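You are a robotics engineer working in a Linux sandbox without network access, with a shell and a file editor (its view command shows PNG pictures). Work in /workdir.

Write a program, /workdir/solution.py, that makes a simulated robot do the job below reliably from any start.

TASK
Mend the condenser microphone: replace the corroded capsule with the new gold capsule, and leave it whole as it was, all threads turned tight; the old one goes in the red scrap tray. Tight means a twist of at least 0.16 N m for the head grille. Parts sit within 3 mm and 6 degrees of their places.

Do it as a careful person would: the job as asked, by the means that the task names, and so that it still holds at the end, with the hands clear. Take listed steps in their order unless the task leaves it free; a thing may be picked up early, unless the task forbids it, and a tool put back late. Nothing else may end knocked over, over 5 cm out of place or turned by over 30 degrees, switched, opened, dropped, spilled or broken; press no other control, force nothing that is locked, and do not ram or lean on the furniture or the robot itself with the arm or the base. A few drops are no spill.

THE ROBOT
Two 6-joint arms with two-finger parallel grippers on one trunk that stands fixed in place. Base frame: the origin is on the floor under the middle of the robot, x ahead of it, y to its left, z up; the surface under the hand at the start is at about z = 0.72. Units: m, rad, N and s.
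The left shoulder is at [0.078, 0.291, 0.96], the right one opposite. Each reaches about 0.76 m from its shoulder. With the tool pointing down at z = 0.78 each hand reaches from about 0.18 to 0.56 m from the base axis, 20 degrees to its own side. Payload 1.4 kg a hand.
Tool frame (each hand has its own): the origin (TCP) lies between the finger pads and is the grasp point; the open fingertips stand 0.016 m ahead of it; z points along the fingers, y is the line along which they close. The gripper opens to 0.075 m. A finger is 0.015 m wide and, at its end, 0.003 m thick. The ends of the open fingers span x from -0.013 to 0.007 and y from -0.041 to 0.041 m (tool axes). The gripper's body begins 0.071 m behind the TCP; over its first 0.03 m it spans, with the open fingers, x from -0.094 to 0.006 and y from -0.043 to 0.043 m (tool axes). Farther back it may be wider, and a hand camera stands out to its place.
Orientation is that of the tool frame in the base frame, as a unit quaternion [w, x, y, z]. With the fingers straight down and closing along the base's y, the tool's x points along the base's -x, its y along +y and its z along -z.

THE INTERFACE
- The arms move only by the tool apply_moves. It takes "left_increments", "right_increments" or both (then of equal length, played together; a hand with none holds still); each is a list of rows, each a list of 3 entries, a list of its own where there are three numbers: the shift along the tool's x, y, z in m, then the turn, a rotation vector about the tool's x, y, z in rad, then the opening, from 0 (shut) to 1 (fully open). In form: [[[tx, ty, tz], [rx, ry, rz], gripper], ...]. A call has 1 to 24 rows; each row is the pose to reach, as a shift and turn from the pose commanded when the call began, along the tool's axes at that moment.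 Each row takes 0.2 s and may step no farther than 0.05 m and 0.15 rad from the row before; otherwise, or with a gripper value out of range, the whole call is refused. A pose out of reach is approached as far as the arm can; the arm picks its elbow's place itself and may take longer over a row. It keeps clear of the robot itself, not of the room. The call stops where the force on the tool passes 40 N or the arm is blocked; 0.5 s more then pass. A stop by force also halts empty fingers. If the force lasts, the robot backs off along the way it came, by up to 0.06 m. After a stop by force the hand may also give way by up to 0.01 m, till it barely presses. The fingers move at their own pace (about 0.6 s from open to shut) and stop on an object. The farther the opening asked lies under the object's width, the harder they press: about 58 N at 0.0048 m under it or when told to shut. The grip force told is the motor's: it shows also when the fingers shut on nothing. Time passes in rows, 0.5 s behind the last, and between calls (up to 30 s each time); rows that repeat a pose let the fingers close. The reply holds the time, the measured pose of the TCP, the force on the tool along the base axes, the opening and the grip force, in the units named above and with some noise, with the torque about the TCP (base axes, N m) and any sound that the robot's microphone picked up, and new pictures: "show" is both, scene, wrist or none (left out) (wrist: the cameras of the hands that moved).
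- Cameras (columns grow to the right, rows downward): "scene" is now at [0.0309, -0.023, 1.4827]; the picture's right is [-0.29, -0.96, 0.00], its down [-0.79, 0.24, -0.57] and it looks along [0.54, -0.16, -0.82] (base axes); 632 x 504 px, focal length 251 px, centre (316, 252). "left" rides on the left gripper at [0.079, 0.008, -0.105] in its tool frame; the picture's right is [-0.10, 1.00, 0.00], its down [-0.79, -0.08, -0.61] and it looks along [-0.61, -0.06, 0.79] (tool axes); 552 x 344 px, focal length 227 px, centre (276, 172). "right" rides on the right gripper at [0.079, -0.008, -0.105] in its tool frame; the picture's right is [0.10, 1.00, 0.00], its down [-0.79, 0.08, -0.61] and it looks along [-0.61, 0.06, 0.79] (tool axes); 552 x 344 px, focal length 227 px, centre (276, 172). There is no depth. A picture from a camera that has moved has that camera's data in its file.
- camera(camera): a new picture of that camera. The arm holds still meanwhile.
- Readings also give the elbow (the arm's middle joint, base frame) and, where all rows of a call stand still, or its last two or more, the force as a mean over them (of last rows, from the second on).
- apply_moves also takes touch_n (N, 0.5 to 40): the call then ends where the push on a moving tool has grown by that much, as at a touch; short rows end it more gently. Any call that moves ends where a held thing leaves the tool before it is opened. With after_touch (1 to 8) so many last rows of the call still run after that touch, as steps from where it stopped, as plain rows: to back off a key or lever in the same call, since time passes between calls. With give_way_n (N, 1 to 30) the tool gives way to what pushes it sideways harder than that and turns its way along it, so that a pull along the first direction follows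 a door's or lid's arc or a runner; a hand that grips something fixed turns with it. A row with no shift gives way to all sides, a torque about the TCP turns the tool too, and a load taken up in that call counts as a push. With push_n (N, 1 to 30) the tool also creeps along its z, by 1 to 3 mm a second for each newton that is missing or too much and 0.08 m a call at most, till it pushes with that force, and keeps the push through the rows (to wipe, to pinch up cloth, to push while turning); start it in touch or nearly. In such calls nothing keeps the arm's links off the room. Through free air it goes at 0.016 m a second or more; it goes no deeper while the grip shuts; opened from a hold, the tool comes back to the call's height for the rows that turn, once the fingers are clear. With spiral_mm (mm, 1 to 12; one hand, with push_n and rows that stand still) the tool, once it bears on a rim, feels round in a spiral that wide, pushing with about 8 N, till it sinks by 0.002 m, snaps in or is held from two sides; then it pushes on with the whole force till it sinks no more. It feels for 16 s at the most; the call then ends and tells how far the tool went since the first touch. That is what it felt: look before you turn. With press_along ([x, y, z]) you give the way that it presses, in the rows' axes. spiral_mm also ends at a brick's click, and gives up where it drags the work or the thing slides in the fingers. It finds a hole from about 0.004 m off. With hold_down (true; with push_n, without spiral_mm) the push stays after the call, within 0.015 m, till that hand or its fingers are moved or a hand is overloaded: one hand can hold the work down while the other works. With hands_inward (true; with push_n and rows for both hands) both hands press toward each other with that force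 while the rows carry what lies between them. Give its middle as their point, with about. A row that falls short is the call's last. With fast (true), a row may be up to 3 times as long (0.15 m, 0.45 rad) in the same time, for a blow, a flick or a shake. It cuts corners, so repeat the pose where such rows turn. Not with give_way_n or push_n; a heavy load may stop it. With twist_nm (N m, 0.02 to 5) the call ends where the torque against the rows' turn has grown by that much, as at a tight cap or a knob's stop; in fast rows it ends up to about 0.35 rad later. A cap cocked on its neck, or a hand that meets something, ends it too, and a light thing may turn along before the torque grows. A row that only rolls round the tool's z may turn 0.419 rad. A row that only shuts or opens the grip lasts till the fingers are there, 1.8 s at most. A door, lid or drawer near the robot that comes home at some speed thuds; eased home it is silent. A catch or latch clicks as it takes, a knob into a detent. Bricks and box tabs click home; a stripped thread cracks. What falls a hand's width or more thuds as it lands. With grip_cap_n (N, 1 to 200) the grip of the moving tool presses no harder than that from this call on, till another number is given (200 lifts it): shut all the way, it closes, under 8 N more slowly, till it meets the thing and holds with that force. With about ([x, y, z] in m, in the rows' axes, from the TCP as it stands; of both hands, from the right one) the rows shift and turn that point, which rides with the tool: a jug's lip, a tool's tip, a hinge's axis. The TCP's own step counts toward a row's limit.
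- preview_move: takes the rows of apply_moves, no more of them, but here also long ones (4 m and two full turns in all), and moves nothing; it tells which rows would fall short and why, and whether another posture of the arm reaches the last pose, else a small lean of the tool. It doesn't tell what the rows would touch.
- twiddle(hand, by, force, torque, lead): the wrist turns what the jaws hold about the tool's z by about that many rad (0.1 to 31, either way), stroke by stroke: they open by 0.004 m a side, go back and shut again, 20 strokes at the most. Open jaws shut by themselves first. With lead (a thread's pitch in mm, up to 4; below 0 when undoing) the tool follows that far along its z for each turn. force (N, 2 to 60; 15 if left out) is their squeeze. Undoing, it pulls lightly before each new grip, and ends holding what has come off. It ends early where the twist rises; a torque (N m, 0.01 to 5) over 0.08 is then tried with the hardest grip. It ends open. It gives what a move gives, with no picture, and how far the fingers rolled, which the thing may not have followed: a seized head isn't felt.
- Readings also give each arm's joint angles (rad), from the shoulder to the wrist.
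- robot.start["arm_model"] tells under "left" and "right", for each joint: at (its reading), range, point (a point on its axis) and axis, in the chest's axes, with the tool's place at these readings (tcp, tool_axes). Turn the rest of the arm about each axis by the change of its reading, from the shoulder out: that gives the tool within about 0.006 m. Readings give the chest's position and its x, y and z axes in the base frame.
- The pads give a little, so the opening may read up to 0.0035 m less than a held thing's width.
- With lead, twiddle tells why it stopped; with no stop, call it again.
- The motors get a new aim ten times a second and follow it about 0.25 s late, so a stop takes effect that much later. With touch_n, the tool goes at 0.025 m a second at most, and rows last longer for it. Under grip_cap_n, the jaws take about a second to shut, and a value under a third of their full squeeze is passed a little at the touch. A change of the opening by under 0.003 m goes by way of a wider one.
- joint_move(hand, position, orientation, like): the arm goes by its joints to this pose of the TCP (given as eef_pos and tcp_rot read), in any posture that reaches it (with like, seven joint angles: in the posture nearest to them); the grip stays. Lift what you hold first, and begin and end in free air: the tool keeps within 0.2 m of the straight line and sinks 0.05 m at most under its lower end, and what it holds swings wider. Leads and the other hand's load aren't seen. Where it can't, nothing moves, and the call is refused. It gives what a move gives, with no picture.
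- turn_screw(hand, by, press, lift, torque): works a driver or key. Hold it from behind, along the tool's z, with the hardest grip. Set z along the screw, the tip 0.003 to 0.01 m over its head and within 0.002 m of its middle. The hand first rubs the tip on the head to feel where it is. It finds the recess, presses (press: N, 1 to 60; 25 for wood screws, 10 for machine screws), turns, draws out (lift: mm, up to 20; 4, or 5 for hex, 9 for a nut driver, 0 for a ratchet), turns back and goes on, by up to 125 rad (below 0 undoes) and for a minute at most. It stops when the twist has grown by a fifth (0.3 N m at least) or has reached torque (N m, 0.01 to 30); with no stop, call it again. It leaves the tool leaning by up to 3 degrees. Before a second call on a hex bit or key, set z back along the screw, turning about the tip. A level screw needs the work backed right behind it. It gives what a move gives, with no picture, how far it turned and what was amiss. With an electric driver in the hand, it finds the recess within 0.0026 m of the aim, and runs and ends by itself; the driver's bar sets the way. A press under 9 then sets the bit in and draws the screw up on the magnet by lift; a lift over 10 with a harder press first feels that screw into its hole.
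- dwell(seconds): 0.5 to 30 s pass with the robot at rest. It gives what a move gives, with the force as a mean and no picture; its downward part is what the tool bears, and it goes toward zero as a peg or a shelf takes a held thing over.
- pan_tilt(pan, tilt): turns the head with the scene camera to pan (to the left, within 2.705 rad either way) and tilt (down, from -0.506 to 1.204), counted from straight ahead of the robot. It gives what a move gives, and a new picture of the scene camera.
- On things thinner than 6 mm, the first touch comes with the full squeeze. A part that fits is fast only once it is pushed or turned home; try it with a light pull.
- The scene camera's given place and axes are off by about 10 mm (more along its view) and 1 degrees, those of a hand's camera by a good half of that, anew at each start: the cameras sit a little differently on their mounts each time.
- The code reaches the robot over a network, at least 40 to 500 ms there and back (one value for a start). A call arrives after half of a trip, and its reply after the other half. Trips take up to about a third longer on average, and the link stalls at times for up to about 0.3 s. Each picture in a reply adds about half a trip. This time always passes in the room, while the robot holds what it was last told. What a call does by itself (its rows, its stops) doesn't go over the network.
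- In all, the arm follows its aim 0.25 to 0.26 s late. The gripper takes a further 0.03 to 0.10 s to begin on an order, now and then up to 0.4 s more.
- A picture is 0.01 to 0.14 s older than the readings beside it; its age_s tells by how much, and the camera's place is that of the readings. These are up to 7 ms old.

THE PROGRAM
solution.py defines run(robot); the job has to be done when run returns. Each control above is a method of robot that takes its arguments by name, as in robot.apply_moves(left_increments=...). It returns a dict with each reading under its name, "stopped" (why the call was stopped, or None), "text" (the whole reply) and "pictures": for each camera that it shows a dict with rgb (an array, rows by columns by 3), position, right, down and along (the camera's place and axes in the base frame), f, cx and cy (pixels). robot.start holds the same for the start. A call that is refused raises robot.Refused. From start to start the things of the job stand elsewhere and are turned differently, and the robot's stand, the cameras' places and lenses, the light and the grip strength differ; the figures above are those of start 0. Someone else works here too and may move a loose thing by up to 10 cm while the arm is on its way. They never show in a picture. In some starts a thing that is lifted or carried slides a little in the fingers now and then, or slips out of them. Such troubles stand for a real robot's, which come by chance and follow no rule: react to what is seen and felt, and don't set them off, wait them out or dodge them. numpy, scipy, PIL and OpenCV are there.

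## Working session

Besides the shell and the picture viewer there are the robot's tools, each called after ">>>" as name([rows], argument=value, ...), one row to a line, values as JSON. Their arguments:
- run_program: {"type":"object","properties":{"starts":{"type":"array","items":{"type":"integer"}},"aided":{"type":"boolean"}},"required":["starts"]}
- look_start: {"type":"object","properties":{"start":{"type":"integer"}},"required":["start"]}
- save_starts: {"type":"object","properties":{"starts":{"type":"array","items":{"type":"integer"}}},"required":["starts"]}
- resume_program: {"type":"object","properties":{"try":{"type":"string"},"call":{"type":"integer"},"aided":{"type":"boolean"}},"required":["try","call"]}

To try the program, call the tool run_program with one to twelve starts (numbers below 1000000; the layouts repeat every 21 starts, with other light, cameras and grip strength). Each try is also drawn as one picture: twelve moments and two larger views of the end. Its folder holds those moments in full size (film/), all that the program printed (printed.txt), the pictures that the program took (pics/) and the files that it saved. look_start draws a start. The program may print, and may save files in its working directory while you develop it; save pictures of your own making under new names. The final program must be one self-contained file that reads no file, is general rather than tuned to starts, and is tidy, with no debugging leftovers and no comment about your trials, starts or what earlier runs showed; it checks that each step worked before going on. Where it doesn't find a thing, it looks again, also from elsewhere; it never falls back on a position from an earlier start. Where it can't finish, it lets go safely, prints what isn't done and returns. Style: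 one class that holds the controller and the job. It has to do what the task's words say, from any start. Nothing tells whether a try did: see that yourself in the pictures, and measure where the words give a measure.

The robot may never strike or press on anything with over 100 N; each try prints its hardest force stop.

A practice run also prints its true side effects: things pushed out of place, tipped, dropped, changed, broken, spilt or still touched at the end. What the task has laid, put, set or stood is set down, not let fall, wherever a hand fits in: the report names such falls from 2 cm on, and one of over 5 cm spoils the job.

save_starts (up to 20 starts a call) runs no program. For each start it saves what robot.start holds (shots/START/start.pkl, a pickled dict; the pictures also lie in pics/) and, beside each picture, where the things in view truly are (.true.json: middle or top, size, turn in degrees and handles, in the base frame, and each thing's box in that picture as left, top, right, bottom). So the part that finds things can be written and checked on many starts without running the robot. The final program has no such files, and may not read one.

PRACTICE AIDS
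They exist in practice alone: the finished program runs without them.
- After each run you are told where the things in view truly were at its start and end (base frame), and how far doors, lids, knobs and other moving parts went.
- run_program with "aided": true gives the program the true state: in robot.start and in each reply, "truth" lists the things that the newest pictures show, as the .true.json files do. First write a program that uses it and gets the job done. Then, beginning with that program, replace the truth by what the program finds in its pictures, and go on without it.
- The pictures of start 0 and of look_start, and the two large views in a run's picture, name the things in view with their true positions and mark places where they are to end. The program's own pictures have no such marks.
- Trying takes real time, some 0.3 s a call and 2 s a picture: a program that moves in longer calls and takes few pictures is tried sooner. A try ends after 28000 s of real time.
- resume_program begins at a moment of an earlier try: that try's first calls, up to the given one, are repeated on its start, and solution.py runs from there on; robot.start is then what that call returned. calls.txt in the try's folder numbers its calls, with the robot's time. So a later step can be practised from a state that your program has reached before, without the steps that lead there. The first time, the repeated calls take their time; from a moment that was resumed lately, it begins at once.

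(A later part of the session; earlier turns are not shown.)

```bash
cd /workdir; cat sol/50_find.py sol/60_plan.py
```

```text
    # ------------------------------------------------------------------ finding things

    def others(self, *these):
        return [thing for thing in self.things
                if thing.p is not None and thing.on not in ("hand", "lost") and all(thing is not one for one in these)]

    def riders(self, thing):
        return [other for other in self.others() if thing is self.mic and other.on in ("mic", "thread")]

    @staticmethod
    def stain(name, colour):
        """How well colours (relative to the table's) fit the name, from 0 to 1."""
        r, g, b = np.moveaxis(colour, -1, 0)
        yellow, red, light = (r - b) / (r + b + 0.2), (r - g) / (r + g + 0.2), (r + g + b) / 3
        if name == "gold":
            return ramp(yellow, 0.27, 0.42) * ramp(red, 0.28, 0.2)
        if name == "red":
            return ramp(red, 0.18, 0.28)
        if name == "dark":
            return ramp(light, 0.7, 0.5) * ramp(np.abs(yellow), 0.25, 0.15) * ramp(red, 0.2, 0.1)
        return ramp(light, 0.45, 0.6) * ramp(np.abs(yellow), 0.14, 0.08)

    def stain_map(self, name, views, height, others):
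        """The stain on the level plane at this height over the table, and how many views show each cell."""
        total, count = np.zeros(GRID.shape[:2]), np.zeros(GRID.shape[:2])
        for view in views:
            clear = (view.off_hand > 3).astype(np.uint8)
            for thing in others + view.load:
                skin = thing.p + thing.shape.skin @ thing.R.T
                if ((skin - view.p) @ view.R[:, 2]).min() > 0.02:
                    cv2.fillConvexPoly(clear, cv2.convexHull(self.project(view, skin).astype(np.int32)), 0)
            pixels = self.project(view, GRID + UP * (self.level + height))
            seen = self.sample(cv2.erode(clear, np.ones((5, 5), np.uint8)), pixels) > 0
            total += seen * self.stain(name, self.sample(view.colour, pixels))
            count += seen
        return total / np.maximum(count, 1), count

    def shows(self, view, spot, margin=8):
        pixel = self.project(view, spot)
        inside = np.all((pixel > margin) & (pixel < 2 * view.centre - margin))
        return inside and self.sample(view.off_hand, pixel[None])[0] > margin / 2

    def snap_to(self, guess, views, others, reach):
        """Slide a guess over the table onto its edges; returns the score."""
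        step = max(1.6 * min(np.linalg.norm(view.p - guess.p) / view.f for view in views), reach / 14)
        marks = np.arange(-reach, reach + step, step)
        shift, score = self.slide(guess, views, lattice(marks, marks, [0.0]), others)
        guess.p = guess.p + shift
        return score

    def search(self, thing, views, near=None, enough=0.5):
        """The best match of a loose thing on the table, in any way that it can rest; None if it is not there."""
        others, guesses = self.others(thing, *self.riders(thing)), []
        shape = self.make_shape(WHOLE) if thing is self.mic and self.grille.on == "thread" else thing.shape
        wanted = self.table if near is None else np.linalg.norm(GRID - near * [1, 1, 0], axis=2) < 0.16
        for height, tilt, headings in thing.rests:
            share, count = self.stain_map(thing.stain, views, height + thing.heart, others)
            size = np.median(np.linalg.norm(shape.skin[:, :2], axis=1)) / CELL / 2
            score = ndimage.gaussian_filter(share * count / (count + 0.15 * len(views)), size) * wanted
            peaks = np.argwhere((score == ndimage.maximum_filter(score, 9)) & (score > max(0.15, 0.5 * score.max())))
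            for peak in sorted(map(tuple, peaks), key=lambda peak: -score[peak])[:4]:
                spot = GRID[peak] + UP * (self.level + height)
                close = sorted((view for view in views if self.shows(view, spot)),
                               key=lambda view: np.linalg.norm(view.p - spot))[:5]
                for yaw in np.arange(headings if close else 0) * np.pi / 8:
                    guess = Record(shape=shape, p=spot, R=turn(UP * yaw) @ turn(tilt), views=close)
                    guess.score = self.snap_to(guess, close, others, 4 * size * CELL)
                    guesses.append(guess)
        guesses.sort(key=lambda guess: -guess.score)
        fits = [self.fit(guess, guess.views, [0.01, 0.01, 0.001, 0.01, 0.01, 0.3], others) for guess in guesses[:6]]
        for fit in fits:
            pixels = [self.project(view, fit.p + UP * thing.heart + lattice(*[[-0.002, 0.002]] * 3)) for view in fit.views]
            stain = max(self.stain(thing.stain, self.sample(view.colour, spots)).max() for view, spots in zip(fit.views, pixels))
            fit.score = fit.support * (0.5 + 0.5 * stain)
        best = max(fits, key=lambda fit: fit.score, default=None)
        return best if best and best.score > enough else None

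    def sight_mic(self, views, near=None):
        """The microphone as a freshly calibrated hand sees it, the table's height being in doubt; or None."""
        level, fits = self.level, []
        for rise in (0.0, -0.008, 0.008, -0.016, 0.016, -0.024, 0.024):
            self.level = level + rise
            guess = self.search(self.mic, views, near, enough=0.35)
            if guess:
                fits.append(self.fit(guess, guess.views, [0.01] * 3 + [0.005] * 3, self.others(self.mic, *self.riders(self.mic))))
                if fits[-1].support > 0.65:
                    break
        self.level = level
        return max(fits, key=lambda fit: fit.support, default=None)

    def search_tray(self, views):
        """Update the tray's place from as much of it as the views show; False if that is too little."""
        shares, counts = np.stack([self.stain_map("red", views, height, self.others()) for height in (0.004, TRAY[2])], 1)
        evidence = ((2 * np.where(counts > 0, shares, 1).min(0) - 1) * (counts[1] > 0)).astype(np.float32)
        marks, best = np.arange(-24, 25) * CELL, Record(score=0.25)
        drift = 0 if self.tray.p is None else 0.3 * np.linalg.norm(GRID - self.tray.p * [1, 1, 0], axis=2)
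        for yaw in np.arange(24) * np.pi / 24:
            local = np.abs(lattice(marks, marks, [0.0]) @ turn(UP * yaw))
            inside = np.all(local < TRAY / 2, axis=1).reshape(len(marks), -1).astype(np.float32)
            score = cv2.GaussianBlur(cv2.filter2D(evidence, -1, inside / inside.sum()), (0, 0), 1.5) - drift
            if score.max() > best.score:
                best = Record(score=score.max(), p=GRID.reshape(-1, 3)[score.argmax()] + UP * self.level, R=turn(UP * yaw))
        if best.score > 0.25:
            self.tray.p, self.tray.R = best.p, best.R
        return best.score > 0.25

    def read_badge(self, view):
        """The heading of the microphone's front badge, if this view shows the whole of it."""
        angles = bearing(view.p - self.mic.p) + np.radians(np.arange(-70, 71))
        outward = np.c_[np.cos(angles), np.sin(angles), 0 * angles]
        heights = np.array([0.049, 0.057, 0.0585, 0.069, 0.0705, 0.078])
        pixels = self.project(view, self.mic.p + (0.026 * outward[:, None] + heights[:, None] * UP) @ self.mic.R.T)
        light = self.sample(view.colour[..., 0], pixels)
        shade = light[:, 1:-1].mean(1) / (light[:, [0, -1]].mean(1) + 0.02)
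        steps = np.gradient(ndimage.gaussian_filter1d(shade, 2))
        first = (steps[58:] - steps[:-58]).argmax()
        if self.sample(view.off_hand, pixels[first:first + 59]).min() < 3 or shade[first + 5:first + 54].mean() > 0.7:
            return None
        return angles[first + 29] if min(steps[first + 58], -steps[first]) > 0.015 else None

    def note_facing(self, views):
        angles = [angle for angle in map(self.read_badge, views) if angle is not None]
        if angles:
            self.facing = bearing(np.median([heading(angle) for angle in angles], axis=0))

    def map_table(self, arm, views):
        """Note the table's extent and all that stands on it besides the things of the job."""
        share, count = self.stain_map("plain", views, 0.005, self.others())
        labels, _ = ndimage.label((share > 0.6) & (count > 0))
        plain = labels == np.bincount(labels.ravel())[1:].argmax() + 1
        extent = np.zeros(plain.shape, np.uint8)
        cv2.fillConvexPoly(extent, cv2.convexHull(np.argwhere(plain)[:, ::-1].astype(np.int32)), 1)
        self.table = extent > 0
        low = GRID[ndimage.binary_erosion(self.table, iterations=2) & (share < 0.35) & (count > 1)] + UP * (self.level + 0.018)
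        tall = arm.landmarks[np.all((arm.landmarks > (0.3, -0.5, self.level + 0.03)) & (arm.landmarks < (0.9, 0.6, 1.05)), axis=1)]
        tall = np.unique(np.round(tall / 0.01), axis=0) * 0.01
        tall = tall[cKDTree(tall).query(tall, 5)[0][:, -1] < 0.03] if len(tall) > 5 else tall
        tall = tall[np.linalg.norm((tall - self.mic.p)[:, :2], axis=1) > 0.06]
        margins = lattice([-0.015], [-0.04, 0, 0.04], [-0.03, 0.02])
        self.clutter = np.vstack([low, (tall[:, None] + margins).reshape(-1, 3)])
        for thing, radius in ((self.mic, 0.066), (self.gold, 0.026), (self.tray, 0.11)):
            if thing.p is not None:
                self.clutter = self.clutter[np.linalg.norm((self.clutter - thing.p)[:, :2], axis=1) > radius]

    # ------------------------------------------------------------------ keeping track

    def look(self, arm):
        view = self.develop(self.view_of(arm.side, self.play(arm, [arm.command], show="wrist")))
        if arm.load:
            self.gauge_hold(arm, view)
        return view

    @staticmethod
    def held(arm, p, R):
        """The hand's load with the tool at this pose."""
        return Record(shape=arm.load.shape, p=p + R @ arm.hold.p, R=R @ arm.hold.R)

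    def gauge_hold(self, arm, view):
        """Measure how the load lies in the fingers: as it was grasped, unless it has plainly slid."""
        marks, others, arm.hold = np.arange(-0.012, 0.0125, 0.001), self.others(), arm.grasped
        grasped, across = self.held(arm, view.tool_p, view.tool_R), view.tool_R[:, 1]
        ahead = unit(cross(across, grasped.R[:, 2]))
        axes, shifts = np.c_[ahead, across, cross(ahead, across)], lattice(marks, [0.0], marks) @ view.tool_R.T
        forward, roll, pitch, spin = arm.load.play
        fits = [self.fit(grasped, [view], [forward, 0.0007, 0.004, roll, pitch, spin], others, axes)]
        for angle in (0.0, -0.07, 0.07, -0.15, 0.15, -0.3, 0.3):
            guess = Record(shape=grasped.shape, p=grasped.p, R=turn(across * angle) @ grasped.R)
            guess.p = guess.p + self.slide(guess, [view], shifts, others)[0]
            fits.append(self.fit(guess, [view], [0.004, 0.0007, 0.004, roll, 2 * pitch, spin], others, axes))
        best = max(fits, key=lambda fit: fit.support + 0.08 * (fit is fits[0]))
        if best.support > FAIR_FIT:
            arm.hold = Record(p=(best.p - view.tool_p) @ view.tool_R, R=view.tool_R.T @ best.R)
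            arm.grasped = arm.grasped if best is fits[0] else arm.hold
        view.load = [self.held(arm, view.tool_p, view.tool_R)]
        arm.hold = Record(p=arm.hold.p + arm.felt, R=arm.hold.R, support=best.support)

    def put(self, thing, fit, on="table"):
        """Note a thing's new pose; what sits on it goes along."""
        for rider in self.riders(thing):
            rider.p = rider.p + (fit.p - thing.p) + (fit.R - thing.R) @ UP * rider.seat
        thing.p, thing.R, thing.on = fit.p, fit.R, on

    @staticmethod
    def yaw_slack(thing, view):
        """A standing disc shows its turn from above, but hardly from in front."""
        return 0.006 + 0.3 * ramp(unit(view.p - thing.p)[2], 0.4, 0.65)

    def track(self, thing, view):
        """Refit a thing that should be on the table at its known place; False if it is not."""
        guess, others = Record(**vars(thing)), self.others(thing)
        guess.R, tilt = (np.eye(3), 0.018) if thing is self.mic else (guess.R, 0.008)
        slack = [0.005, 0.005, 0.003, tilt, tilt, self.yaw_slack(thing, view)]
        fits = [self.fit(guess, [view], slack, others)]
        self.snap_to(guess, [view], others, 0.012)
        best = max(fits + [self.fit(guess, [view], slack, others)], key=lambda fit: fit.support)
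        if best.support < FAIR_FIT:
            return False
        self.put(thing, best)
        if thing is self.mic:
            self.note_facing([view])
        return True

    def track_rider(self, thing, view, enough=FAIR_FIT):
        """Refit a thing that should sit on the microphone; False if it does not."""
        seats, spin = [(UP * thing.seat, turn(UP * bearing(thing.R[:, 0])))], 0.3
        if thing.on == "thread":
            seats.insert(0, (UP * GRILLE_SEAT, np.eye(3)))
        elif thing is self.grille:
            seats += [(UP * thing.seat + 0.009 * heading(yaw), turn(0.2 * cross(UP, heading(yaw)))) for yaw in np.arange(8) * np.pi / 4]
        elif thing.on == "mic" and self.yaw_slack(thing, view) < 0.1:
            spin = self.yaw_slack(thing, view)
        else:
            seats += [(UP * thing.seat, turn(UP * yaw)) for yaw in np.arange(8) * np.pi / 8]
        fits = [self.fit(Record(shape=thing.shape, p=self.mic.p + self.mic.R @ p, R=self.mic.R @ R), [view],
                         [0.0005 + p[0] ** 2 * 30, 0.0005 + p[1] ** 2 * 30, 0.003, 0.02, 0.02, spin], self.others(thing)) for p, R in seats]
        best = max(fits, key=lambda fit: fit.support + 0.03 * (fit is fits[0]))
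        if best.support > enough:
            self.put(thing, best, thing.on if thing.on == "thread" else "mic")
        return best.support > enough

    def confirm(self, arm, thing):
        """Look at a thing and refit it; a setback if it is no longer where it was."""
        view = self.look(arm)
        base = self.mic if thing.on in ("mic", "thread") else thing
        if not self.track(base, view):
            fit = self.search(base, [view], near=base.p)
            if fit and fit.score > 0.65:
                self.put(base, fit)
            else:
                base.on = "lost"
            raise self.Setback(f"the {base.name} is not where it was")
        if thing.on == "mic" and not self.track_rider(thing, view):
            thing.on = "lost"
            raise self.Setback(f"the {thing.name} is not on the microphone")
        return view

    def lookouts(self):
        """Look over the table from more and more places, with a loaded hand or else with both in turn."""
        for arm in [self.carrier()] if self.carrier() else self.arms.values():
            self.take_over(arm)
            views = []
            for batch in LOOKOUTS:
                for q in (self.survey_joints(arm, *place) for place in batch):
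                    if q is not None:
                        self.go(arm, q, FULL_OPEN)
                        views.append(self.look(arm))
                yield views

    def lies_in_tray(self, views):
        share, count = self.stain_map("dark", views, 0.012, self.others(self.old))
        inside = np.all(np.abs((GRID - self.tray.p) @ self.tray.R)[..., :2] < TRAY[:2] / 2 - 0.012, axis=2)
        return (share * (count > 0))[inside].sum() * CELL ** 2 > 2e-4

    def find_tray(self):
        if not any(self.search_tray(views) for views in self.lookouts()):
            raise self.Trouble("the scrap tray cannot be found")

    def find(self, thing):
        """Look for a thing whose place is no longer known."""
        for views in self.lookouts():
            if thing is self.old and self.search_tray(views) and self.lies_in_tray(views):
                thing.on, thing.p, thing.home = "tray", None, True
                return
            fits = [self.search(thing, views, near) for near in (thing.p, None)]
            fit = max(filter(None, fits), key=lambda fit: fit.score, default=None)
            if fit and fit.score > (0.6 if len(views) < 8 else 0.5):
                self.put(thing, fit)
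                return self.note_facing(views if thing is self.mic else [])
            if thing is not self.mic and any(self.track(self.mic, view) and self.track_rider(thing, view, 0.65) for view in views):
                return
        raise self.Setback(f"the {thing.name} cannot be found")

    # ------------------------------------------------------------------ planning

    def hand_points(self, arm, q, opening):
        """Spheres (middles and radii) that cover the hand, its camera and the forearm."""
        p, R, _, places = self.chain(arm, q + arm.offsets)
        finger = FINGER_WIRES + [0, opening / 2, 0]
        hand = np.vstack([finger, finger * [1, -1, 1], PALM_WIRES, np.linspace((0.02, 0, -0.12), arm.camera_at, 3)])
        links = np.vstack([places[3:], np.linspace(places[2], places[3], 5)])
        radii = np.r_[np.zeros(2 * len(finger)), np.full(len(PALM_WIRES), 0.006), 0.02, 0.02, 0.028, np.full(8, 0.045)]
        return np.vstack([p + hand @ R.T, links]) + arm.shift, radii

    def obstacles(self, arm, ignored=None):
        clouds = [self.clutter] + [thing.p + thing.shape.skin @ thing.R.T for thing in self.things
                                   if thing.p is not None and thing.on != "hand" and thing is not ignored]
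        if self.facing is not None:
            clouds.append(self.mic.p + KNOB @ turn(UP * self.facing).T)
        if self.tray.p is not None:
            corners = np.array([(1, 1, 2), (1, -1, 2), (-1, -1, 2), (-1, 1, 2), (1, 1, 2)]) * TRAY / 2
            clouds += [self.tray.p + np.linspace(a, b, 20) @ self.tray.R.T for a, b in zip(corners, corners[1:])]
        clouds += [self.hand_points(other, self.park_joints(other), FULL_OPEN)[0] for other in self.arms.values() if other is not arm]
        return cKDTree(np.vstack(clouds))

    def clearance(self, arm, q, opening, obstacles, loaded=False):
        """The least gaps of the hand (and its load) to the obstacles and to the table."""
        points, radii = self.hand_points(arm, q, opening)
        if loaded:
            load = self.held(arm, *self.pose(arm, q))
            points = np.vstack([points, load.p + load.shape.skin @ load.R.T])
            radii = np.r_[radii, np.zeros(len(load.shape.skin))]
        stand = np.max([points[:, 0] - 0.18, np.abs(points[:, 1]) - 0.45, points[:, 2] - 0.875], axis=0)
        gaps = np.minimum(obstacles.query(points, distance_upper_bound=0.08)[0], stand) - radii
        return min(gaps.min(), 0.035), (points[:, 2] - radii).min() - self.level

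    def go(self, arm, goal, opening=None):
        """Travel to these joint readings by a route that keeps clear of everything."""
        obstacles, loaded = self.obstacles(arm), arm.load is not None
        width = arm.load.width if loaded else FULL_OPEN

        def room(q):
            return min(self.clearance(arm, q, width, obstacles, loaded))

        if room(self.joints(arm)) < 0.01:
            self.lift(arm, 0.07)
        start = self.joints(arm)
        hub = self.survey_joints(arm, *SURVEY[0])
        routes = [[goal]] + [[start - SHOULDER * a, goal - SHOULDER * b, goal] for a, b in
                             ((0, 0.12), (0.12, 0), (0.12, 0.12), (0.25, 0.25), (0.4, 0.4))]
        routes += [[start - SHOULDER * a, hub, goal - SHOULDER * a, goal] for a in (0, 0.15, 0.3)]
        enough, best = min(0.028, room(start) - 0.003, room(goal) - 0.003), (-1.0, None)
        for route in routes:
            gap = min(room(q) for a, b in zip([start] + route, route)
                      for q in np.linspace(a, b, 2 + int(np.abs(b - a).max() / 0.06)))
            best = max(best, (gap, route), key=lambda pair: pair[0])
            if gap > enough:
                break
        if best[0] < min(enough, 0.005):
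            raise self.Trouble(f"no free way for the {arm.side} arm")
        grip = None if loaded or opening is None else opening / FULL_OPEN
        self.travel(arm, np.array(best[1]) + arm.droop, 0.028 if loaded else 0.035, grip=grip)

    def park_joints(self, arm):
        return self.survey_joints(arm, *SURVEY[-1])

    def carrier(self):
        return next((arm for arm in self.arms.values() if arm.load), None)

    def take_over(self, arm):
        """Make this the working arm: the other one parks, and this one is calibrated if need be."""
        for other in self.arms.values():
            if other is not arm and np.abs(other.command - self.park_joints(other)).max() > 0.1:
                self.go(other, self.park_joints(other))
        if not arm.calibrated:
            fit = self.sight_mic(self.calibrate(arm), near=self.mic.p)
            arm.shift = np.clip(self.mic.p - fit.p, -0.06, 0.06) if fit else arm.shift

    @staticmethod
    def tool_pose(p, R, hold):
        """The tool's pose that puts a thing, held like this, at p and R."""
        return p - R @ hold.R.T @ hold.p, R @ hold.R.T

    def awkwardness(self, arm, p, R):
        """A quick measure of how far a tool pose is from the arm's easy postures."""
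        out = unit((p - arm.points[0]) * [1, 1, 0])
        side = cross(UP, out)
        lean, swing = np.arctan2(R[:, 2] @ out, -R[2, 2]), np.arcsin(np.clip(R[:, 2] @ side, -1, 1))
        roll = np.arctan2(R[:, 0] @ side, R[:, 1] @ side)
        wrist = np.linalg.norm(p + R @ [-0.044, 0, -0.166] - arm.points[0] - 0.04 * UP)
        camera = (p + R @ arm.camera_at)[2] - self.level
        if abs(roll) > 2.15 or not -1.1 < lean < 1.7 or wrist > 0.62 or camera < 0.03:
            return np.inf
        return 0.2 * roll ** 2 + swing ** 2 + 0.6 * (lean - 0.35) ** 2

    def stance(self, arm, p, R, opening, obstacles):
        """The joint readings for a tool pose and the risk of working there; None if it cannot be taken."""
        q = self.solve(arm, p, R, margin=0.08)
        if q is None:
            return None
        gap, height = self.clearance(arm, q, opening, obstacles)
        if gap < 0.004 or height < 0.001:
            return None
        margin = np.minimum(q - arm.limits[:, 0], arm.limits[:, 1] - q).min()
        risk = 2 * ramp(gap, 0.02, 0.004) + 0.5 * ramp(height, 0.008, 0.001) + ramp(margin, 0.25, 0.08) + 2.5 * ramp(q[2], 0.8, 0.3)
        return Record(q=q, cost=risk + self.awkwardness(arm, p, R))

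    def holds(self, thing):
        """The ways to hold a thing across its round outside: its pose in the tool's axes, and a cost."""
        if thing is self.grille:
            ways = [(spin, 0.0, lean, (-0.008, 0, depth), 30 * (depth + 0.008))
                    for spin in np.arange(16) * np.pi / 8 for lean in np.arange(-0.7, 2.8, 0.2) for depth in (-0.008, 0.004)]
            ways += [(spin, 0.0, 0.0, ROLL_AXIS, 0.3) for spin in np.arange(16) * np.pi / 8]
        else:
            ways = [(spin, tip, lean, (-0.002, 0, depth), 1.2 * abs(tip) + 150 * (depth - 0.004))
                    for spin in (np.pi / 2, -np.pi / 2) for tip in np.arange(-0.6, 0.7, 0.2)
                    for lean in np.arange(-0.4, 1.9, 0.15) for depth in (0.004, 0.011)]
        return [Record(p=np.array(spot), R=(turn([0, tip, 0]) @ tool_axes(spin, lean)).T,
                       cost=cost + 0.5 * abs(lean - 0.35) + 1.5 * ramp(lean, 0.6, 1.4) + self.doubt * self.random.random())
                for spin, tip, lean, spot, cost in ways]

    def best_goal(self, arm, thing, hold, goals, obstacles, limit=np.inf):
        """The cheapest of the poses offered by goals() at which the thing can be let go from this hold."""
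        options, best = [], None
        for cost, p, R in goals(arm, thing, hold):
            tool = self.tool_pose(p, R, hold)
            options.append((cost + self.awkwardness(arm, *tool), cost, tool, p, R))
        for estimate, cost, tool, p, R in sorted(options, key=lambda option: option[0]):
            if estimate >= limit:
                break
            stance = self.stance(arm, *tool, min(thing.opening, thing.width + 0.016), obstacles)
            if stance and stance.cost + cost < limit:
                limit = stance.cost + cost
                best = Record(q=stance.q, p=p, R=R, cost=limit)
        return best

    def plan(self, arm, thing, goals, pose=None):
        """The best hold by which the arm can take the thing (from this pose, if given) to a goal, or None."""
        pose, obstacles = pose or thing, self.obstacles(arm, thing)
        options = [(hold.cost + self.awkwardness(arm, *self.tool_pose(pose.p, pose.R, hold)), hold) for hold in self.holds(thing)]
        best, limit = None, 12.0
        for estimate, hold in sorted(options, key=lambda option: option[0]):
            if estimate >= limit:
                break
            stance = self.stance(arm, *self.tool_pose(pose.p, pose.R, hold), thing.opening, obstacles)
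            goal = stance and self.best_goal(arm, thing, hold, goals, obstacles, limit - stance.cost - hold.cost)
            if goal and all(self.clearance(arm, q, thing.opening, obstacles)[0] > 0.003
                            for q in self.way_out(arm, stance.q, 0.06, spacing=0.03)):
                limit = goal.cost + stance.cost + hold.cost
                best = Record(arm=arm, hold=hold, cost=limit)
        return best

    @staticmethod
    def range_to(arm, p):
        return np.linalg.norm((p - arm.points[0])[..., :2], axis=-1)

    def free_spots(self, thing, arms, count):
        """Bare places of the table, each with a cost, that these arms reach and that leave room round the other things."""
        spots = GRID[::5, ::5][ndimage.binary_erosion(self.table, iterations=15)[::5, ::5]] + UP * self.level
        points = self.obstacles(self.left, thing).data
        room = cKDTree(points[points[:, 2] < self.level + 0.1, :2]).query(spots[:, :2])[0]
        middle = 0.4, np.mean([arm.points[0, 1] for arm in arms]) / 2
        cost = 4 * np.linalg.norm(spots[:, :2] - middle, axis=1) + 2 * ramp(room, 0.11, 0.05) + 2 * ramp(spots[:, 0], 0.37, 0.27)
        cost += 4 * ramp(np.max([self.range_to(arm, spots) for arm in arms], axis=0), 0.42, 0.55)
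        if self.gold.on == "table" and thing is not self.gold:
            cost += 2 * ramp(np.linalg.norm((spots - self.gold.p)[:, :2], axis=1), 0.22, 0.08)
        cost[room < 0.05], chosen = np.inf, []
        while len(chosen) < count and np.isfinite(cost.min()):
            chosen.append((cost.min(), spots[cost.argmin()]))
            cost[np.linalg.norm(spots - chosen[-1][1], axis=1) < 0.06] = np.inf
        return chosen

    def rest_poses(self, thing, arms, count):
        return [(cost + 2 * kind, spot + UP * height, turn(UP * yaw) @ turn(tilt))
                for cost, spot in self.free_spots(thing, arms, count)
                for kind, (height, tilt, _) in enumerate(thing.rests[:2]) for yaw in np.arange(16) * np.pi / 8]

    def plan_halfway(self, thing, goals):
        """A first move onto a bare place of the table, from which the way on to a goal is open."""
        def by_range(p):
            return sorted(self.arms.values(), key=lambda arm: self.range_to(arm, p))

        second, best = by_range(self.tray.p)[0] if thing is self.old else self.left, None
        for first in by_range(thing.p):
            for pose in sorted(self.rest_poses(thing, [first, second], 3)[::2], key=lambda pose: pose[0]):
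                def there(*_, pose=pose):
                    return [pose]
                if best and best.cost < pose[0] + 2:
                    break
                plan = self.plan(first, thing, there)
                onward = plan and self.plan(second, thing, goals, Record(p=pose[1], R=pose[2]))
                if onward and (not best or plan.cost + onward.cost < best.cost):
                    best = Record(plan=plan, goals=there, cost=plan.cost + onward.cost)
            if best:
                return best.plan, best.goals
        raise self.Trouble(f"no way to bring the {thing.name} to its place")

    def aside(self, arm, thing, _):
        return self.rest_poses(thing, [arm], 8)

    def in_tray(self, arm, thing, hold):
        """Poses that lay a capsule down in the tray, the more tipped over the better."""
        out, poses = unit((self.tray.p - arm.points[0]) * [1, 1, 0]), []
        for nearer, swing, lean in lattice([0.0, 0.012, 0.024], [0.0, -0.7, 0.7], [-0.2, 0.0, 0.25, 0.5, 0.7]):
            R = tool_axes(bearing(out) + swing, lean) @ hold.R
            spot = self.tray.p - nearer * out + UP * (0.004 - (thing.shape.skin @ R[2]).min())
            poses.append((2500 * nearer ** 2 + 0.4 * ramp(R[2, 2], 0.6, 0.9) + 3 * ramp(R[2, 2], 0.9, 0.97), spot, R))
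        return poses

    def in_socket(self, _, thing, hold):
        """The capsule seated with either face to the front; failing that at any turn, to be taken anew from there."""
        hidden = 3 * ramp(hold.R[0, 2], 0.0, 0.3)
        return [(hidden + 4 * (step % 8 > 0), self.mic.p + self.mic.R[:, 2] * thing.seat,
                 self.mic.R @ turn(UP * (self.facing + (step + 4) * np.pi / 8))) for step in range(0, 16, 8 if thing.on == "mic" else 1)]

    def on_boss(self, arm, thing, hold):
        """The grille on the start of its thread, if it is held so that the wrist's roll turns it."""
        if arm is not self.left or np.any(np.abs(hold.p - ROLL_AXIS) > (0.004, 0.004, 0.007)) or hold.R[2, 2] > -0.9985:
            return []
        return [(0.0, self.mic.p + self.mic.R[:, 2] * thing.seat, self.mic.R @ turn(UP * yaw)) for yaw in np.arange(32) * np.pi / 16]
```

```bash
cd /workdir; cat sol/70_job.py
```

```text
    # ------------------------------------------------------------------ picking and placing

    def come_down(self, arm, q, rise, pivot=np.zeros(3)):
        """Glide in to these readings from about rise before them."""
        self.glide(arm, self.way_out(arm, q, rise, pivot)[::-1])

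    def lift(self, arm, rise, upward=False):
        self.glide(arm, self.way_out(arm, self.joints(arm), rise, upward=upward)[1:])

    def reach_for(self, arm, thing, hold):
        q = self.solve(arm, *self.tool_pose(thing.p, thing.R, hold))
        if q is None:
            raise self.Setback(f"the {thing.name} is out of reach")
        return q

    def grasp(self, arm, thing):
        self.set_grip(arm, 0, thing.squeeze)
        if abs(self.state[arm.side + "_width"] - thing.width) > 0.0045:
            raise self.Setback(f"the fingers did not close on the {thing.name}")

    def take(self, arm, thing):
        """Note that the thing is now in the hand."""
        p, R = self.pose(arm)
        arm.hold = arm.grasped = Record(p=(thing.p - p) @ R, R=R.T @ thing.R, support=1.0)
        arm.load, arm.felt, thing.on = thing, np.zeros(3), "hand"

    def let_go(self, arm, on, width):
        self.relax(arm)
        thing, pose = arm.load, self.held(arm, *self.pose(arm))
        thing.p, thing.R, thing.on, arm.load = pose.p, pose.R, on, None
        self.set_grip(arm, width)

    def close_on(self, arm, thing, hold, rise):
        """Come in over a thing, correct by sight and grasp it."""
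        self.go(arm, self.way_out(arm, self.reach_for(arm, thing, hold), rise, hold.p)[-1], thing.opening)
        self.confirm(arm, thing)
        self.come_down(arm, self.reach_for(arm, thing, hold), rise, hold.p)
        for _ in range(3):
            view = self.confirm(arm, thing)
            q = self.reach_for(arm, thing, hold)
            if np.linalg.norm(((thing.p - view.tool_p) @ view.tool_R - hold.p) * [0.8, 1, 0.7]) < 0.002:
                break
            self.settle(arm, q, 0.0018, 2)
        self.grasp(arm, thing)

    def pick(self, arm, thing, hold):
        rise = 0.075 if thing is self.grille else 0.06
        self.close_on(arm, thing, hold, rise)
        self.take(arm, thing)
        self.lift(arm, rise)
        self.look(arm)

    def draw_near(self, arm):
        """Lift the microphone by its grille and stand it a little nearer."""
        out = bearing(self.mic.p - arm.points[0])
        points = self.obstacles(arm, self.mic).data
        low = cKDTree(points[points[:, 2] < self.level + 0.026])
        shift = max((-0.03 * heading(out + angle) for angle in (0, 0.4, -0.4, 0.8, -0.8)),
                    key=lambda shift: min(low.query(self.mic.p + shift)[0], 0.07))
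        self.close_on(arm, self.grille, Record(p=np.array([-0.008, 0, -0.006]), R=tool_axes(out, 0.45).T), 0.075)
        q, before = self.joints(arm), self.pose(arm)[0]
        J = self.chain(arm, q)[2]
        up, over = (np.linalg.lstsq(J, np.r_[way, 0, 0, 0], rcond=None)[0] for way in (0.012 * UP, shift))
        up += MIC_WEIGHT * J[2] / STIFFNESS
        self.draws += 1
        self.glide(arm, np.vstack([np.linspace(q + a, q + b, 11)[1:] for a, b in ((0, up), (up, up + over), (up + over, over))]))
        self.relax(arm)
        self.put(self.mic, Record(p=self.mic.p + (self.pose(arm)[0] - before) * [1, 1, 0], R=self.mic.R))
        self.set_grip(arm, FULL_OPEN)
        self.lift(arm, 0.075)
        self.confirm(arm, self.mic)

    def choose_plan(self, thing, goals):
        """The left arm's plan, unless it is poor and the right arm has a clearly better one; None if neither will do.

        The right arm works on the microphone only where that is easy for it."""
        left = self.plan(self.left, thing, goals)
        if left and left.cost < 2.5:
            return left
        right = self.plan(self.arms["right"], thing, goals)
        if not right or (thing.on == "mic" and right.cost + self.doubt > 1.5):
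            return left
        return right if not left or right.cost + 1.5 < left.cost else left

    def bring(self, thing, goals, finish):
        """One leg of bringing a thing to one of its goals; finish(arm, goals) puts it there."""
        if thing.on != "hand":
            plan = self.choose_plan(thing, goals)
            if plan is None:
                (plan, goals), finish = self.plan_halfway(thing, goals), self.set_down
            self.take_over(plan.arm)
            self.pick(plan.arm, thing, plan.hold)
        arm = self.carrier()
        if arm.hold.support < FAIR_FIT or not self.best_goal(arm, thing, arm.hold, goals, self.obstacles(arm)):
            goals, finish = self.aside, self.set_down
        finish(arm, goals)

    def goal_for(self, arm, goals):
        goal = self.best_goal(arm, arm.load, arm.hold, goals, self.obstacles(arm))
        if goal is None:
            raise self.Setback(f"the {arm.load.name} cannot be put down as it is held")
        return goal

    def hover(self, arm, goals, rise):
        self.go(arm, self.way_out(arm, self.goal_for(arm, goals).q, rise)[-1])

    def land(self, arm, goals, on):
        """Lower the load until it rests, let go and rise."""
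        goal = self.goal_for(arm, goals)
        self.come_down(arm, self.way_out(arm, goal.q, 0.007)[-1], 0.045)
        self.look(arm)
        load = self.held(arm, *self.pose(arm))
        gap = (load.p + load.shape.skin @ load.R.T)[:, 2].min() - (goal.p + load.shape.skin @ goal.R.T)[:, 2].min()
        self.lower(arm, max(gap, 0) + 0.003)
        self.let_go(arm, on, min(arm.load.opening, arm.load.width + 0.02))
        self.lift(arm, 0.075)

    def set_down(self, arm, goals):
        thing = arm.load
        self.hover(arm, goals, 0.055)
        self.land(arm, goals, "table")
        thing.R = turn(UP * bearing(thing.R[:, 0])) if thing.R[2, 2] > 0.98 else thing.R
        self.confirm(arm, thing)

    def scrap(self, arm, goals):
        self.hover(arm, goals, 0.07)
        before = self.tray.p
        if not self.search_tray([self.look(arm)]) or np.linalg.norm(self.tray.p - before) > 0.025:
            self.find_tray()
            raise self.Setback("the scrap tray is not where it was")
        self.land(arm, goals, "lost")
        self.set_grip(arm, FULL_OPEN)
        if self.lies_in_tray([self.look(arm)]):
            self.old.on, self.old.p, self.old.home = "tray", None, True

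    # ------------------------------------------------------------------ fitting parts to the microphone

    def latched(self):
        """Whether a capsule was last heard to snap in rather than to pop out."""
        return self.heard.rfind("snap") > self.heard.rfind("pop")

    def off_axis(self, arm, q=None):
        """Where the foot of the load is in the microphone's own axes."""
        p, R = self.pose(arm, q)
        return (p + R @ self.foot(arm) - self.mic.p) @ self.mic.R

    def entry_joints(self, arm, goal, entry):
        """The readings at which the load, turned as at the goal, has its foot on the axis at the height entry."""
        p = self.mic.p + self.mic.R[:, 2] * entry - goal.R[:, 2] * arm.load.shape.skin[:, 2].min()
        q = self.solve(arm, *self.tool_pose(p, goal.R, arm.hold), goal.q)
        return goal.q if q is None else q

    def entry_miss(self, arm, entry):
        """By how much the foot would miss the axis if the shoulder alone lowered it to the height entry."""
        q = self.joints(arm)
        for _ in range(3):
            q[1] += (self.off_axis(arm, q)[2] - entry) / self.lever(arm, q)
        return self.off_axis(arm, q)[:2]

    def trim(self, arm, entry):
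        """Take out the last of the miss with the wrist alone."""
        wrist = np.array([0, 0, 0, 1, 1, 0])
        for _ in range(5):
            miss, q = self.entry_miss(arm, entry), self.joints(arm)
            if np.linalg.norm(miss) < 0.0009:
                break
            steps = np.array([(self.off_axis(arm, q + 0.001 * np.eye(6)[k]) - self.off_axis(arm, q)) / 0.001 for k in (1, 3, 4)])
            change = np.linalg.solve(steps.T, -np.r_[miss, 0.0])
            target = q + np.r_[0, 0, 0, change[1:], 0]
            self.shake_in(arm, np.where(wrist, target + (arm.command - q + arm.droop) / 2, arm.command), wrist)

    def line_up(self, arm, goals, entry):
        """Hold the load a little over the height entry, so that the shoulder will lower it onto the axis."""
        goal = self.goal_for(arm, goals)
        for _ in range(3):
            q = self.entry_joints(arm, goal, entry)
            self.settle(arm, q - SHOULDER * 0.009 / self.lever(arm, q), 0.002, 2)
            self.confirm(arm, self.mic)
            goal = goal if arm.load is self.grille else self.goal_for(arm, goals)
            twist = rotvec_of(self.held(arm, *self.pose(arm)).R.T @ goal.R)
            if (np.linalg.norm(self.entry_miss(arm, entry)) < 0.003 and self.off_axis(arm)[2] > entry + 0.003
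                    and np.linalg.norm(twist * [1, 1, arm.load is not self.grille]) < 0.035):
                break
        if arm.hold.support < FAIR_FIT:
            raise self.Setback(f"the {arm.load.name} cannot be made out in the fingers")
        self.trim(arm, entry)

    def approach_mic(self, arm, goals, rise, entry):
        """Look down on the microphone from above it, then bring the load near the height entry."""
        p, R = self.pose(arm, self.way_out(arm, self.goal_for(arm, goals).q, rise)[-1])
        lean = np.arccos(-R[2, 2])
        if lean > 0.6:
            steep = turn(unit(cross(UP, R[:, 2])) * (lean - 0.4)) @ R
            stance = self.stance(arm, p + 0.01 * UP, steep, arm.load.width, self.obstacles(arm))
            if stance:
                self.go(arm, stance.q)
                self.confirm(arm, self.mic)
        self.hover(arm, goals, rise)
        if lean <= 0.6:
            self.confirm(arm, self.mic)
        q = self.entry_joints(arm, self.goal_for(arm, goals), entry)
        self.come_down(arm, self.way_out(arm, q, 0.011)[-1], rise - 0.018)

    def enter(self, arm, goals, entry):
        """Lower the load's foot along the axis until it is in past the height entry, or rests on the rim."""
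        self.line_up(arm, goals, entry)
        self.lower(arm, self.off_axis(arm)[2] - entry + 0.006)

    def push_home(self, arm):
        for force in (4, 6, 9):
            self.press(arm, force)
            if self.latched() or self.off_axis(arm)[2] > SOCKET_TOP - 0.002:
                break
        return self.latched()

    def distrust_hold(self, arm, reason):
        """Have the load set down and taken anew."""
        arm.hold.support = 0.0
        raise self.Setback(reason)

    def plug_in(self, arm, goals):
        self.approach_mic(arm, goals, 0.045, SOCKET_TOP)
        for _ in range(4):
            self.enter(arm, goals, SOCKET_TOP)
            if self.off_axis(arm)[2] > SOCKET_TOP - 0.004:
                self.press(arm, 2)
                self.wiggle(arm)
            if self.push_home(arm):
                break
            self.lift(arm, 0.014)
            self.confirm(arm, self.mic)
        else:
            self.distrust_hold(arm, "the gold capsule does not go into its socket")
        self.let_go(arm, "mic", self.gold.opening)
        self.lift(arm, 0.04)
        self.confirm(arm, self.gold)
        turned = wrap(bearing(self.gold.R[:, 1]) - self.facing, np.pi)
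        self.gold.home = abs(turned) < 0.07

    def put_on(self, arm, goals):
        """Set the grille on the boss, and keep hold of it until its thread has caught.

        Where it does not catch, the height at which it met the rim tells how far off it was along the camera's ray."""
        self.approach_mic(arm, goals, 0.075, BOSS_TOP)
        for attempt in range(3):
            self.enter(arm, goals, BOSS_TOP)
            self.press(arm, 5)
            height, ray = self.off_axis(arm)[2], self.foot(arm) - arm.camera_at
            if attempt or height > THREAD_START - 0.001:
                self.press(arm, 2)
                self.wiggle(arm)
                self.press(arm, 5)
            self.press(arm, 3)
            self.wound, start = 0.0, arm.command[5]
            self.screw(arm, max(start - 1.5, -1.95))
            if not self.comes_free(arm):
                return self.let_go(arm, "thread", FULL_OPEN)
            self.roll(arm, start)
            arm.felt = arm.felt + np.clip(0.7 * (height - BOSS_TOP), -0.003, 0.003) * ray / ray[2]
        self.distrust_hold(arm, "the grille does not go onto its thread")

    # ------------------------------------------------------------------ the thread

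    def turning_joints(self, arm):
        """The readings, at no roll, that put the wrist's roll axis on the microphone's."""
        R = tool_axes(bearing(self.mic.p - arm.points[0]))
        q = self.solve(arm, self.mic.p + self.mic.R[:, 2] * GRILLE_SEAT - R @ ROLL_AXIS, R)
        if q is None:
            raise self.Trouble("the microphone stands out of reach")
        return q * (1 - ROLL)

    def off_grille(self, arm):
        """How far the wrist's roll axis is from its place for turning the grille."""
        p, R = self.pose(arm)
        return p + R @ ROLL_AXIS - self.mic.p - self.mic.R[:, 2] * GRILLE_SEAT

    def straddle(self, arm):
        """Bring the open fingers round the grille on the microphone."""
        if np.linalg.norm(self.off_grille(arm)) > 0.015:
            self.take_over(arm)
            self.go(arm, self.way_out(arm, self.turning_joints(arm), 0.075, ROLL_AXIS)[-1], FULL_OPEN)
            self.confirm(arm, self.grille)
            self.come_down(arm, self.turning_joints(arm), 0.075, ROLL_AXIS)
        else:
            self.swing(arm, 0.0)
        self.confirm(arm, self.mic)
        self.settle(arm, self.turning_joints(arm))

    def roll(self, arm, angle, step=0.138, **options):
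        """Turn the wrist alone, to this angle."""
        count = 1 + int(abs(angle - arm.command[5]) / step)
        path = np.linspace(arm.command, arm.command * (1 - ROLL) + ROLL * angle, count + 1)[1:]
        return self.play(arm, path, about=ROLL_AXIS.tolist(), **options)

    def screw(self, arm, angle, *arguments, **options):
        """Roll with the grille in the fingers, keeping count of how far it is on its thread."""
        before = self.joints(arm)[5]
        reply = self.roll(arm, angle, *arguments, **options)
        self.wound += before - self.joints(arm)[5]
        return reply

    def swing(self, arm, angle):
        if arm.grip < 1:
            self.set_grip(arm, FULL_OPEN)
        self.roll(arm, angle, 0.35, fast=True)

    def grip_anew(self, arm, angle):
        self.swing(arm, angle)
        if np.linalg.norm(self.off_grille(arm) / [0.006, 0.006, 0.003]) > 1:
            self.settle(arm, self.turning_joints(arm) + ROLL * angle, 0.0015, 2)
        self.grasp(arm, self.grille)

    def comes_free(self, arm):
        """Pull lightly on the grille by the shoulder; if it yields, tell whether it also follows a short lift."""
        self.relax(arm)
        rest, lever, height = arm.command, self.lever(arm, arm.command), self.off_grille(arm)[2]
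        for share in (0.4, 0.7, 1.0):
            pull = min(5.5 * lever / STIFFNESS[1], 0.012 / lever)
            self.play(arm, [rest - SHOULDER * (FRICTION[1] + share * pull)] * 2)
            if self.off_grille(arm)[2] > height + 0.0028:
                self.lift(arm, 0.008, upward=True)
                if self.off_grille(arm)[2] > height + 0.007:
                    return True
        self.play(arm, [rest] * 2)
        return False

    def unscrew(self):
        arm = self.left
        while self.draws < 4 and self.range_to(arm, self.mic.p) > EASY_REACH + 0.012 * (self.draws > 0):
            self.draw_near(arm)
        self.straddle(arm)
        self.wound, self.jammed = min(self.wound, THREAD_TURN), False
        while self.wound > -THREAD_TURN:
            self.grip_anew(arm, -1.9)
            if self.wound < 1.3:
                self.screw(arm, 0.0)
                start = self.off_grille(arm)
                if self.comes_free(arm):
                    break
            self.screw(arm, 1.9)
        else:
            raise self.Trouble("the grille does not come off")
        self.grille.p, self.grille.R = self.mic.p + UP * self.grille.seat + self.off_grille(arm) - start, np.eye(3)
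        self.take(arm, self.grille)
        self.lift(arm, 0.058)
        self.confirm(arm, self.old if self.old.on == "mic" else self.mic)
        if self.facing is None:
            self.facing = bearing(self.old.R[:, 1])

    def screw_down(self):
        """Turn the grille home: briskly while its thread runs free, slowly near the end."""
        arm, tight = self.left, False
        self.straddle(arm)
        while not tight and self.wound < THREAD_TURN + 3:
            if arm.grip == 1 or arm.command[5] < -1.6:
                self.grip_anew(arm, 1.65)
            free = THREAD_TURN - 0.6 - self.wound
            span, step, limit = (free, 0.138, 0.25) if free > 0.2 else (0.85, 0.036, 0.13)
            stopped = self.screw(arm, max(self.joints(arm)[5] - span, -1.65), step, twist_nm=limit)["stopped"]
            if stopped or self.wound > THREAD_TURN + 0.2:
                tight = self.tighten(arm)
        self.swing(arm, 0.0)
        self.lift(arm, 0.075)
        view = self.look(arm)
        self.jammed = not tight or (self.track(self.mic, view) and self.track_rider(self.grille, view)
                                    and (self.grille.p - self.mic.p) @ self.mic.R[:, 2] > GRILLE_SEAT + 0.0025)
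        if self.jammed:
            raise self.Setback("the grille is not tight on its seat")
        self.grille.home = True

    def tighten(self, arm):
        """Wind the wrist's spring up against the grille in small steps, and tell whether it came tight.

        The hand bears down a little meanwhile, so that the microphone holds still on the table."""
        self.press(arm, 3)
        firm = 0
        for _ in range(13):
            self.screw(arm, self.joints(arm)[5] - 0.097)
            self.play(arm, [arm.command])
            twist = STIFFNESS[5] * (self.joints(arm)[5] - arm.command[5] - FRICTION[5])
            firm += twist > TIGHT and self.wound > THREAD_TURN - 0.3
            if not 0.1 < twist < DEAD_STOP or firm == 8:
                break
        self.relax(arm)
        return twist >= DEAD_STOP or firm == 8

    # ------------------------------------------------------------------ the job

    def survey(self):
        right = self.arms["right"]
        self.travel(right, self.park_joints(right))
        views = self.calibrate(self.left)
        fit = self.sight_mic(views)
        if not fit:
            raise self.Trouble("the microphone cannot be found")
        self.put(self.mic, fit)
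        self.level = self.mic.p[2]
        self.grille.p, self.old.p = self.mic.p + UP * GRILLE_SEAT, self.mic.p + UP * CAPSULE_SEAT
        self.note_facing(views)
        guess = self.search(self.gold, views)
        if guess:
            self.put(self.gold, guess)
        self.search_tray(views)
        self.map_table(self.left, views)

    def advance(self):
        """Find what has gone astray, then do what the job needs next."""
        for thing in self.things:
            if thing.on == "lost" and (thing is self.mic or not self.carrier()):
                self.find(thing)
        if self.tray.p is None:
            self.find_tray()
        self.gold.home &= self.latched()
        if self.grille.on == "thread" and self.gold.home and not self.jammed:
            self.screw_down()
        elif self.grille.on == "thread":
            self.unscrew()
        elif self.gold.home:
            self.bring(self.grille, self.on_boss, self.put_on)
        elif self.grille.on in ("hand", "mic"):
            self.bring(self.grille, self.aside, self.set_down)
        elif not self.old.home:
            self.bring(self.old, self.in_tray, self.scrap)
        else:
            self.bring(self.gold, self.in_socket, self.plug_in)

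    def retreat(self):
        """Take a hand that is down among the things up and out of them; after a stop, read its command off anew."""
        for arm in self.arms.values():
            arm.droop = DROOP
            if not arm.load and arm.grip < 0.1:
                self.set_grip(arm, FULL_OPEN)
            for upward in (False, True):
                depth = self.level + 0.2 - self.pose(arm)[0][2]
                if depth > 0.01:
                    self.lift(arm, depth if upward else min(depth, 0.06), upward)
            if arm.jolted:
                self.shake_in(arm, arm.command)
                arm.command, arm.jolted = self.joints(arm) + arm.droop, False

    def stand_clear(self):
        self.retreat()
        if self.carrier():
            self.set_down(self.carrier(), self.aside)
        for arm in self.arms.values():
            if arm.calibrated:
                self.go(arm, self.park_joints(arm), FULL_OPEN)

    def work(self):
        self.survey()
        setbacks = 0
        for _ in range(40):
            try:
                if self.doubt:
                    self.retreat()
                self.advance()
                self.doubt = 0
            except self.Setback as setback:
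                self.doubt, setbacks = self.doubt + 0.5, setbacks + 1
                if self.doubt > 3 or setbacks > 12:
                    raise
                print(f"Trying again: {setback}.")
            if self.grille.home:
                return

    def mend(self):
        for step in (self.work, self.stand_clear):
            try:
                step()
            except (self.Trouble, self.robot.Refused) as trouble:
                print(f"Stopping: {trouble}.")
        for thing, task in ((self.old, "in the scrap tray"), (self.gold, "seated"), (self.grille, "screwed back on tight")):
            print(f"The {thing.name} is {task}." if thing.home else f"Not done: the {thing.name} is not {task}.")
```

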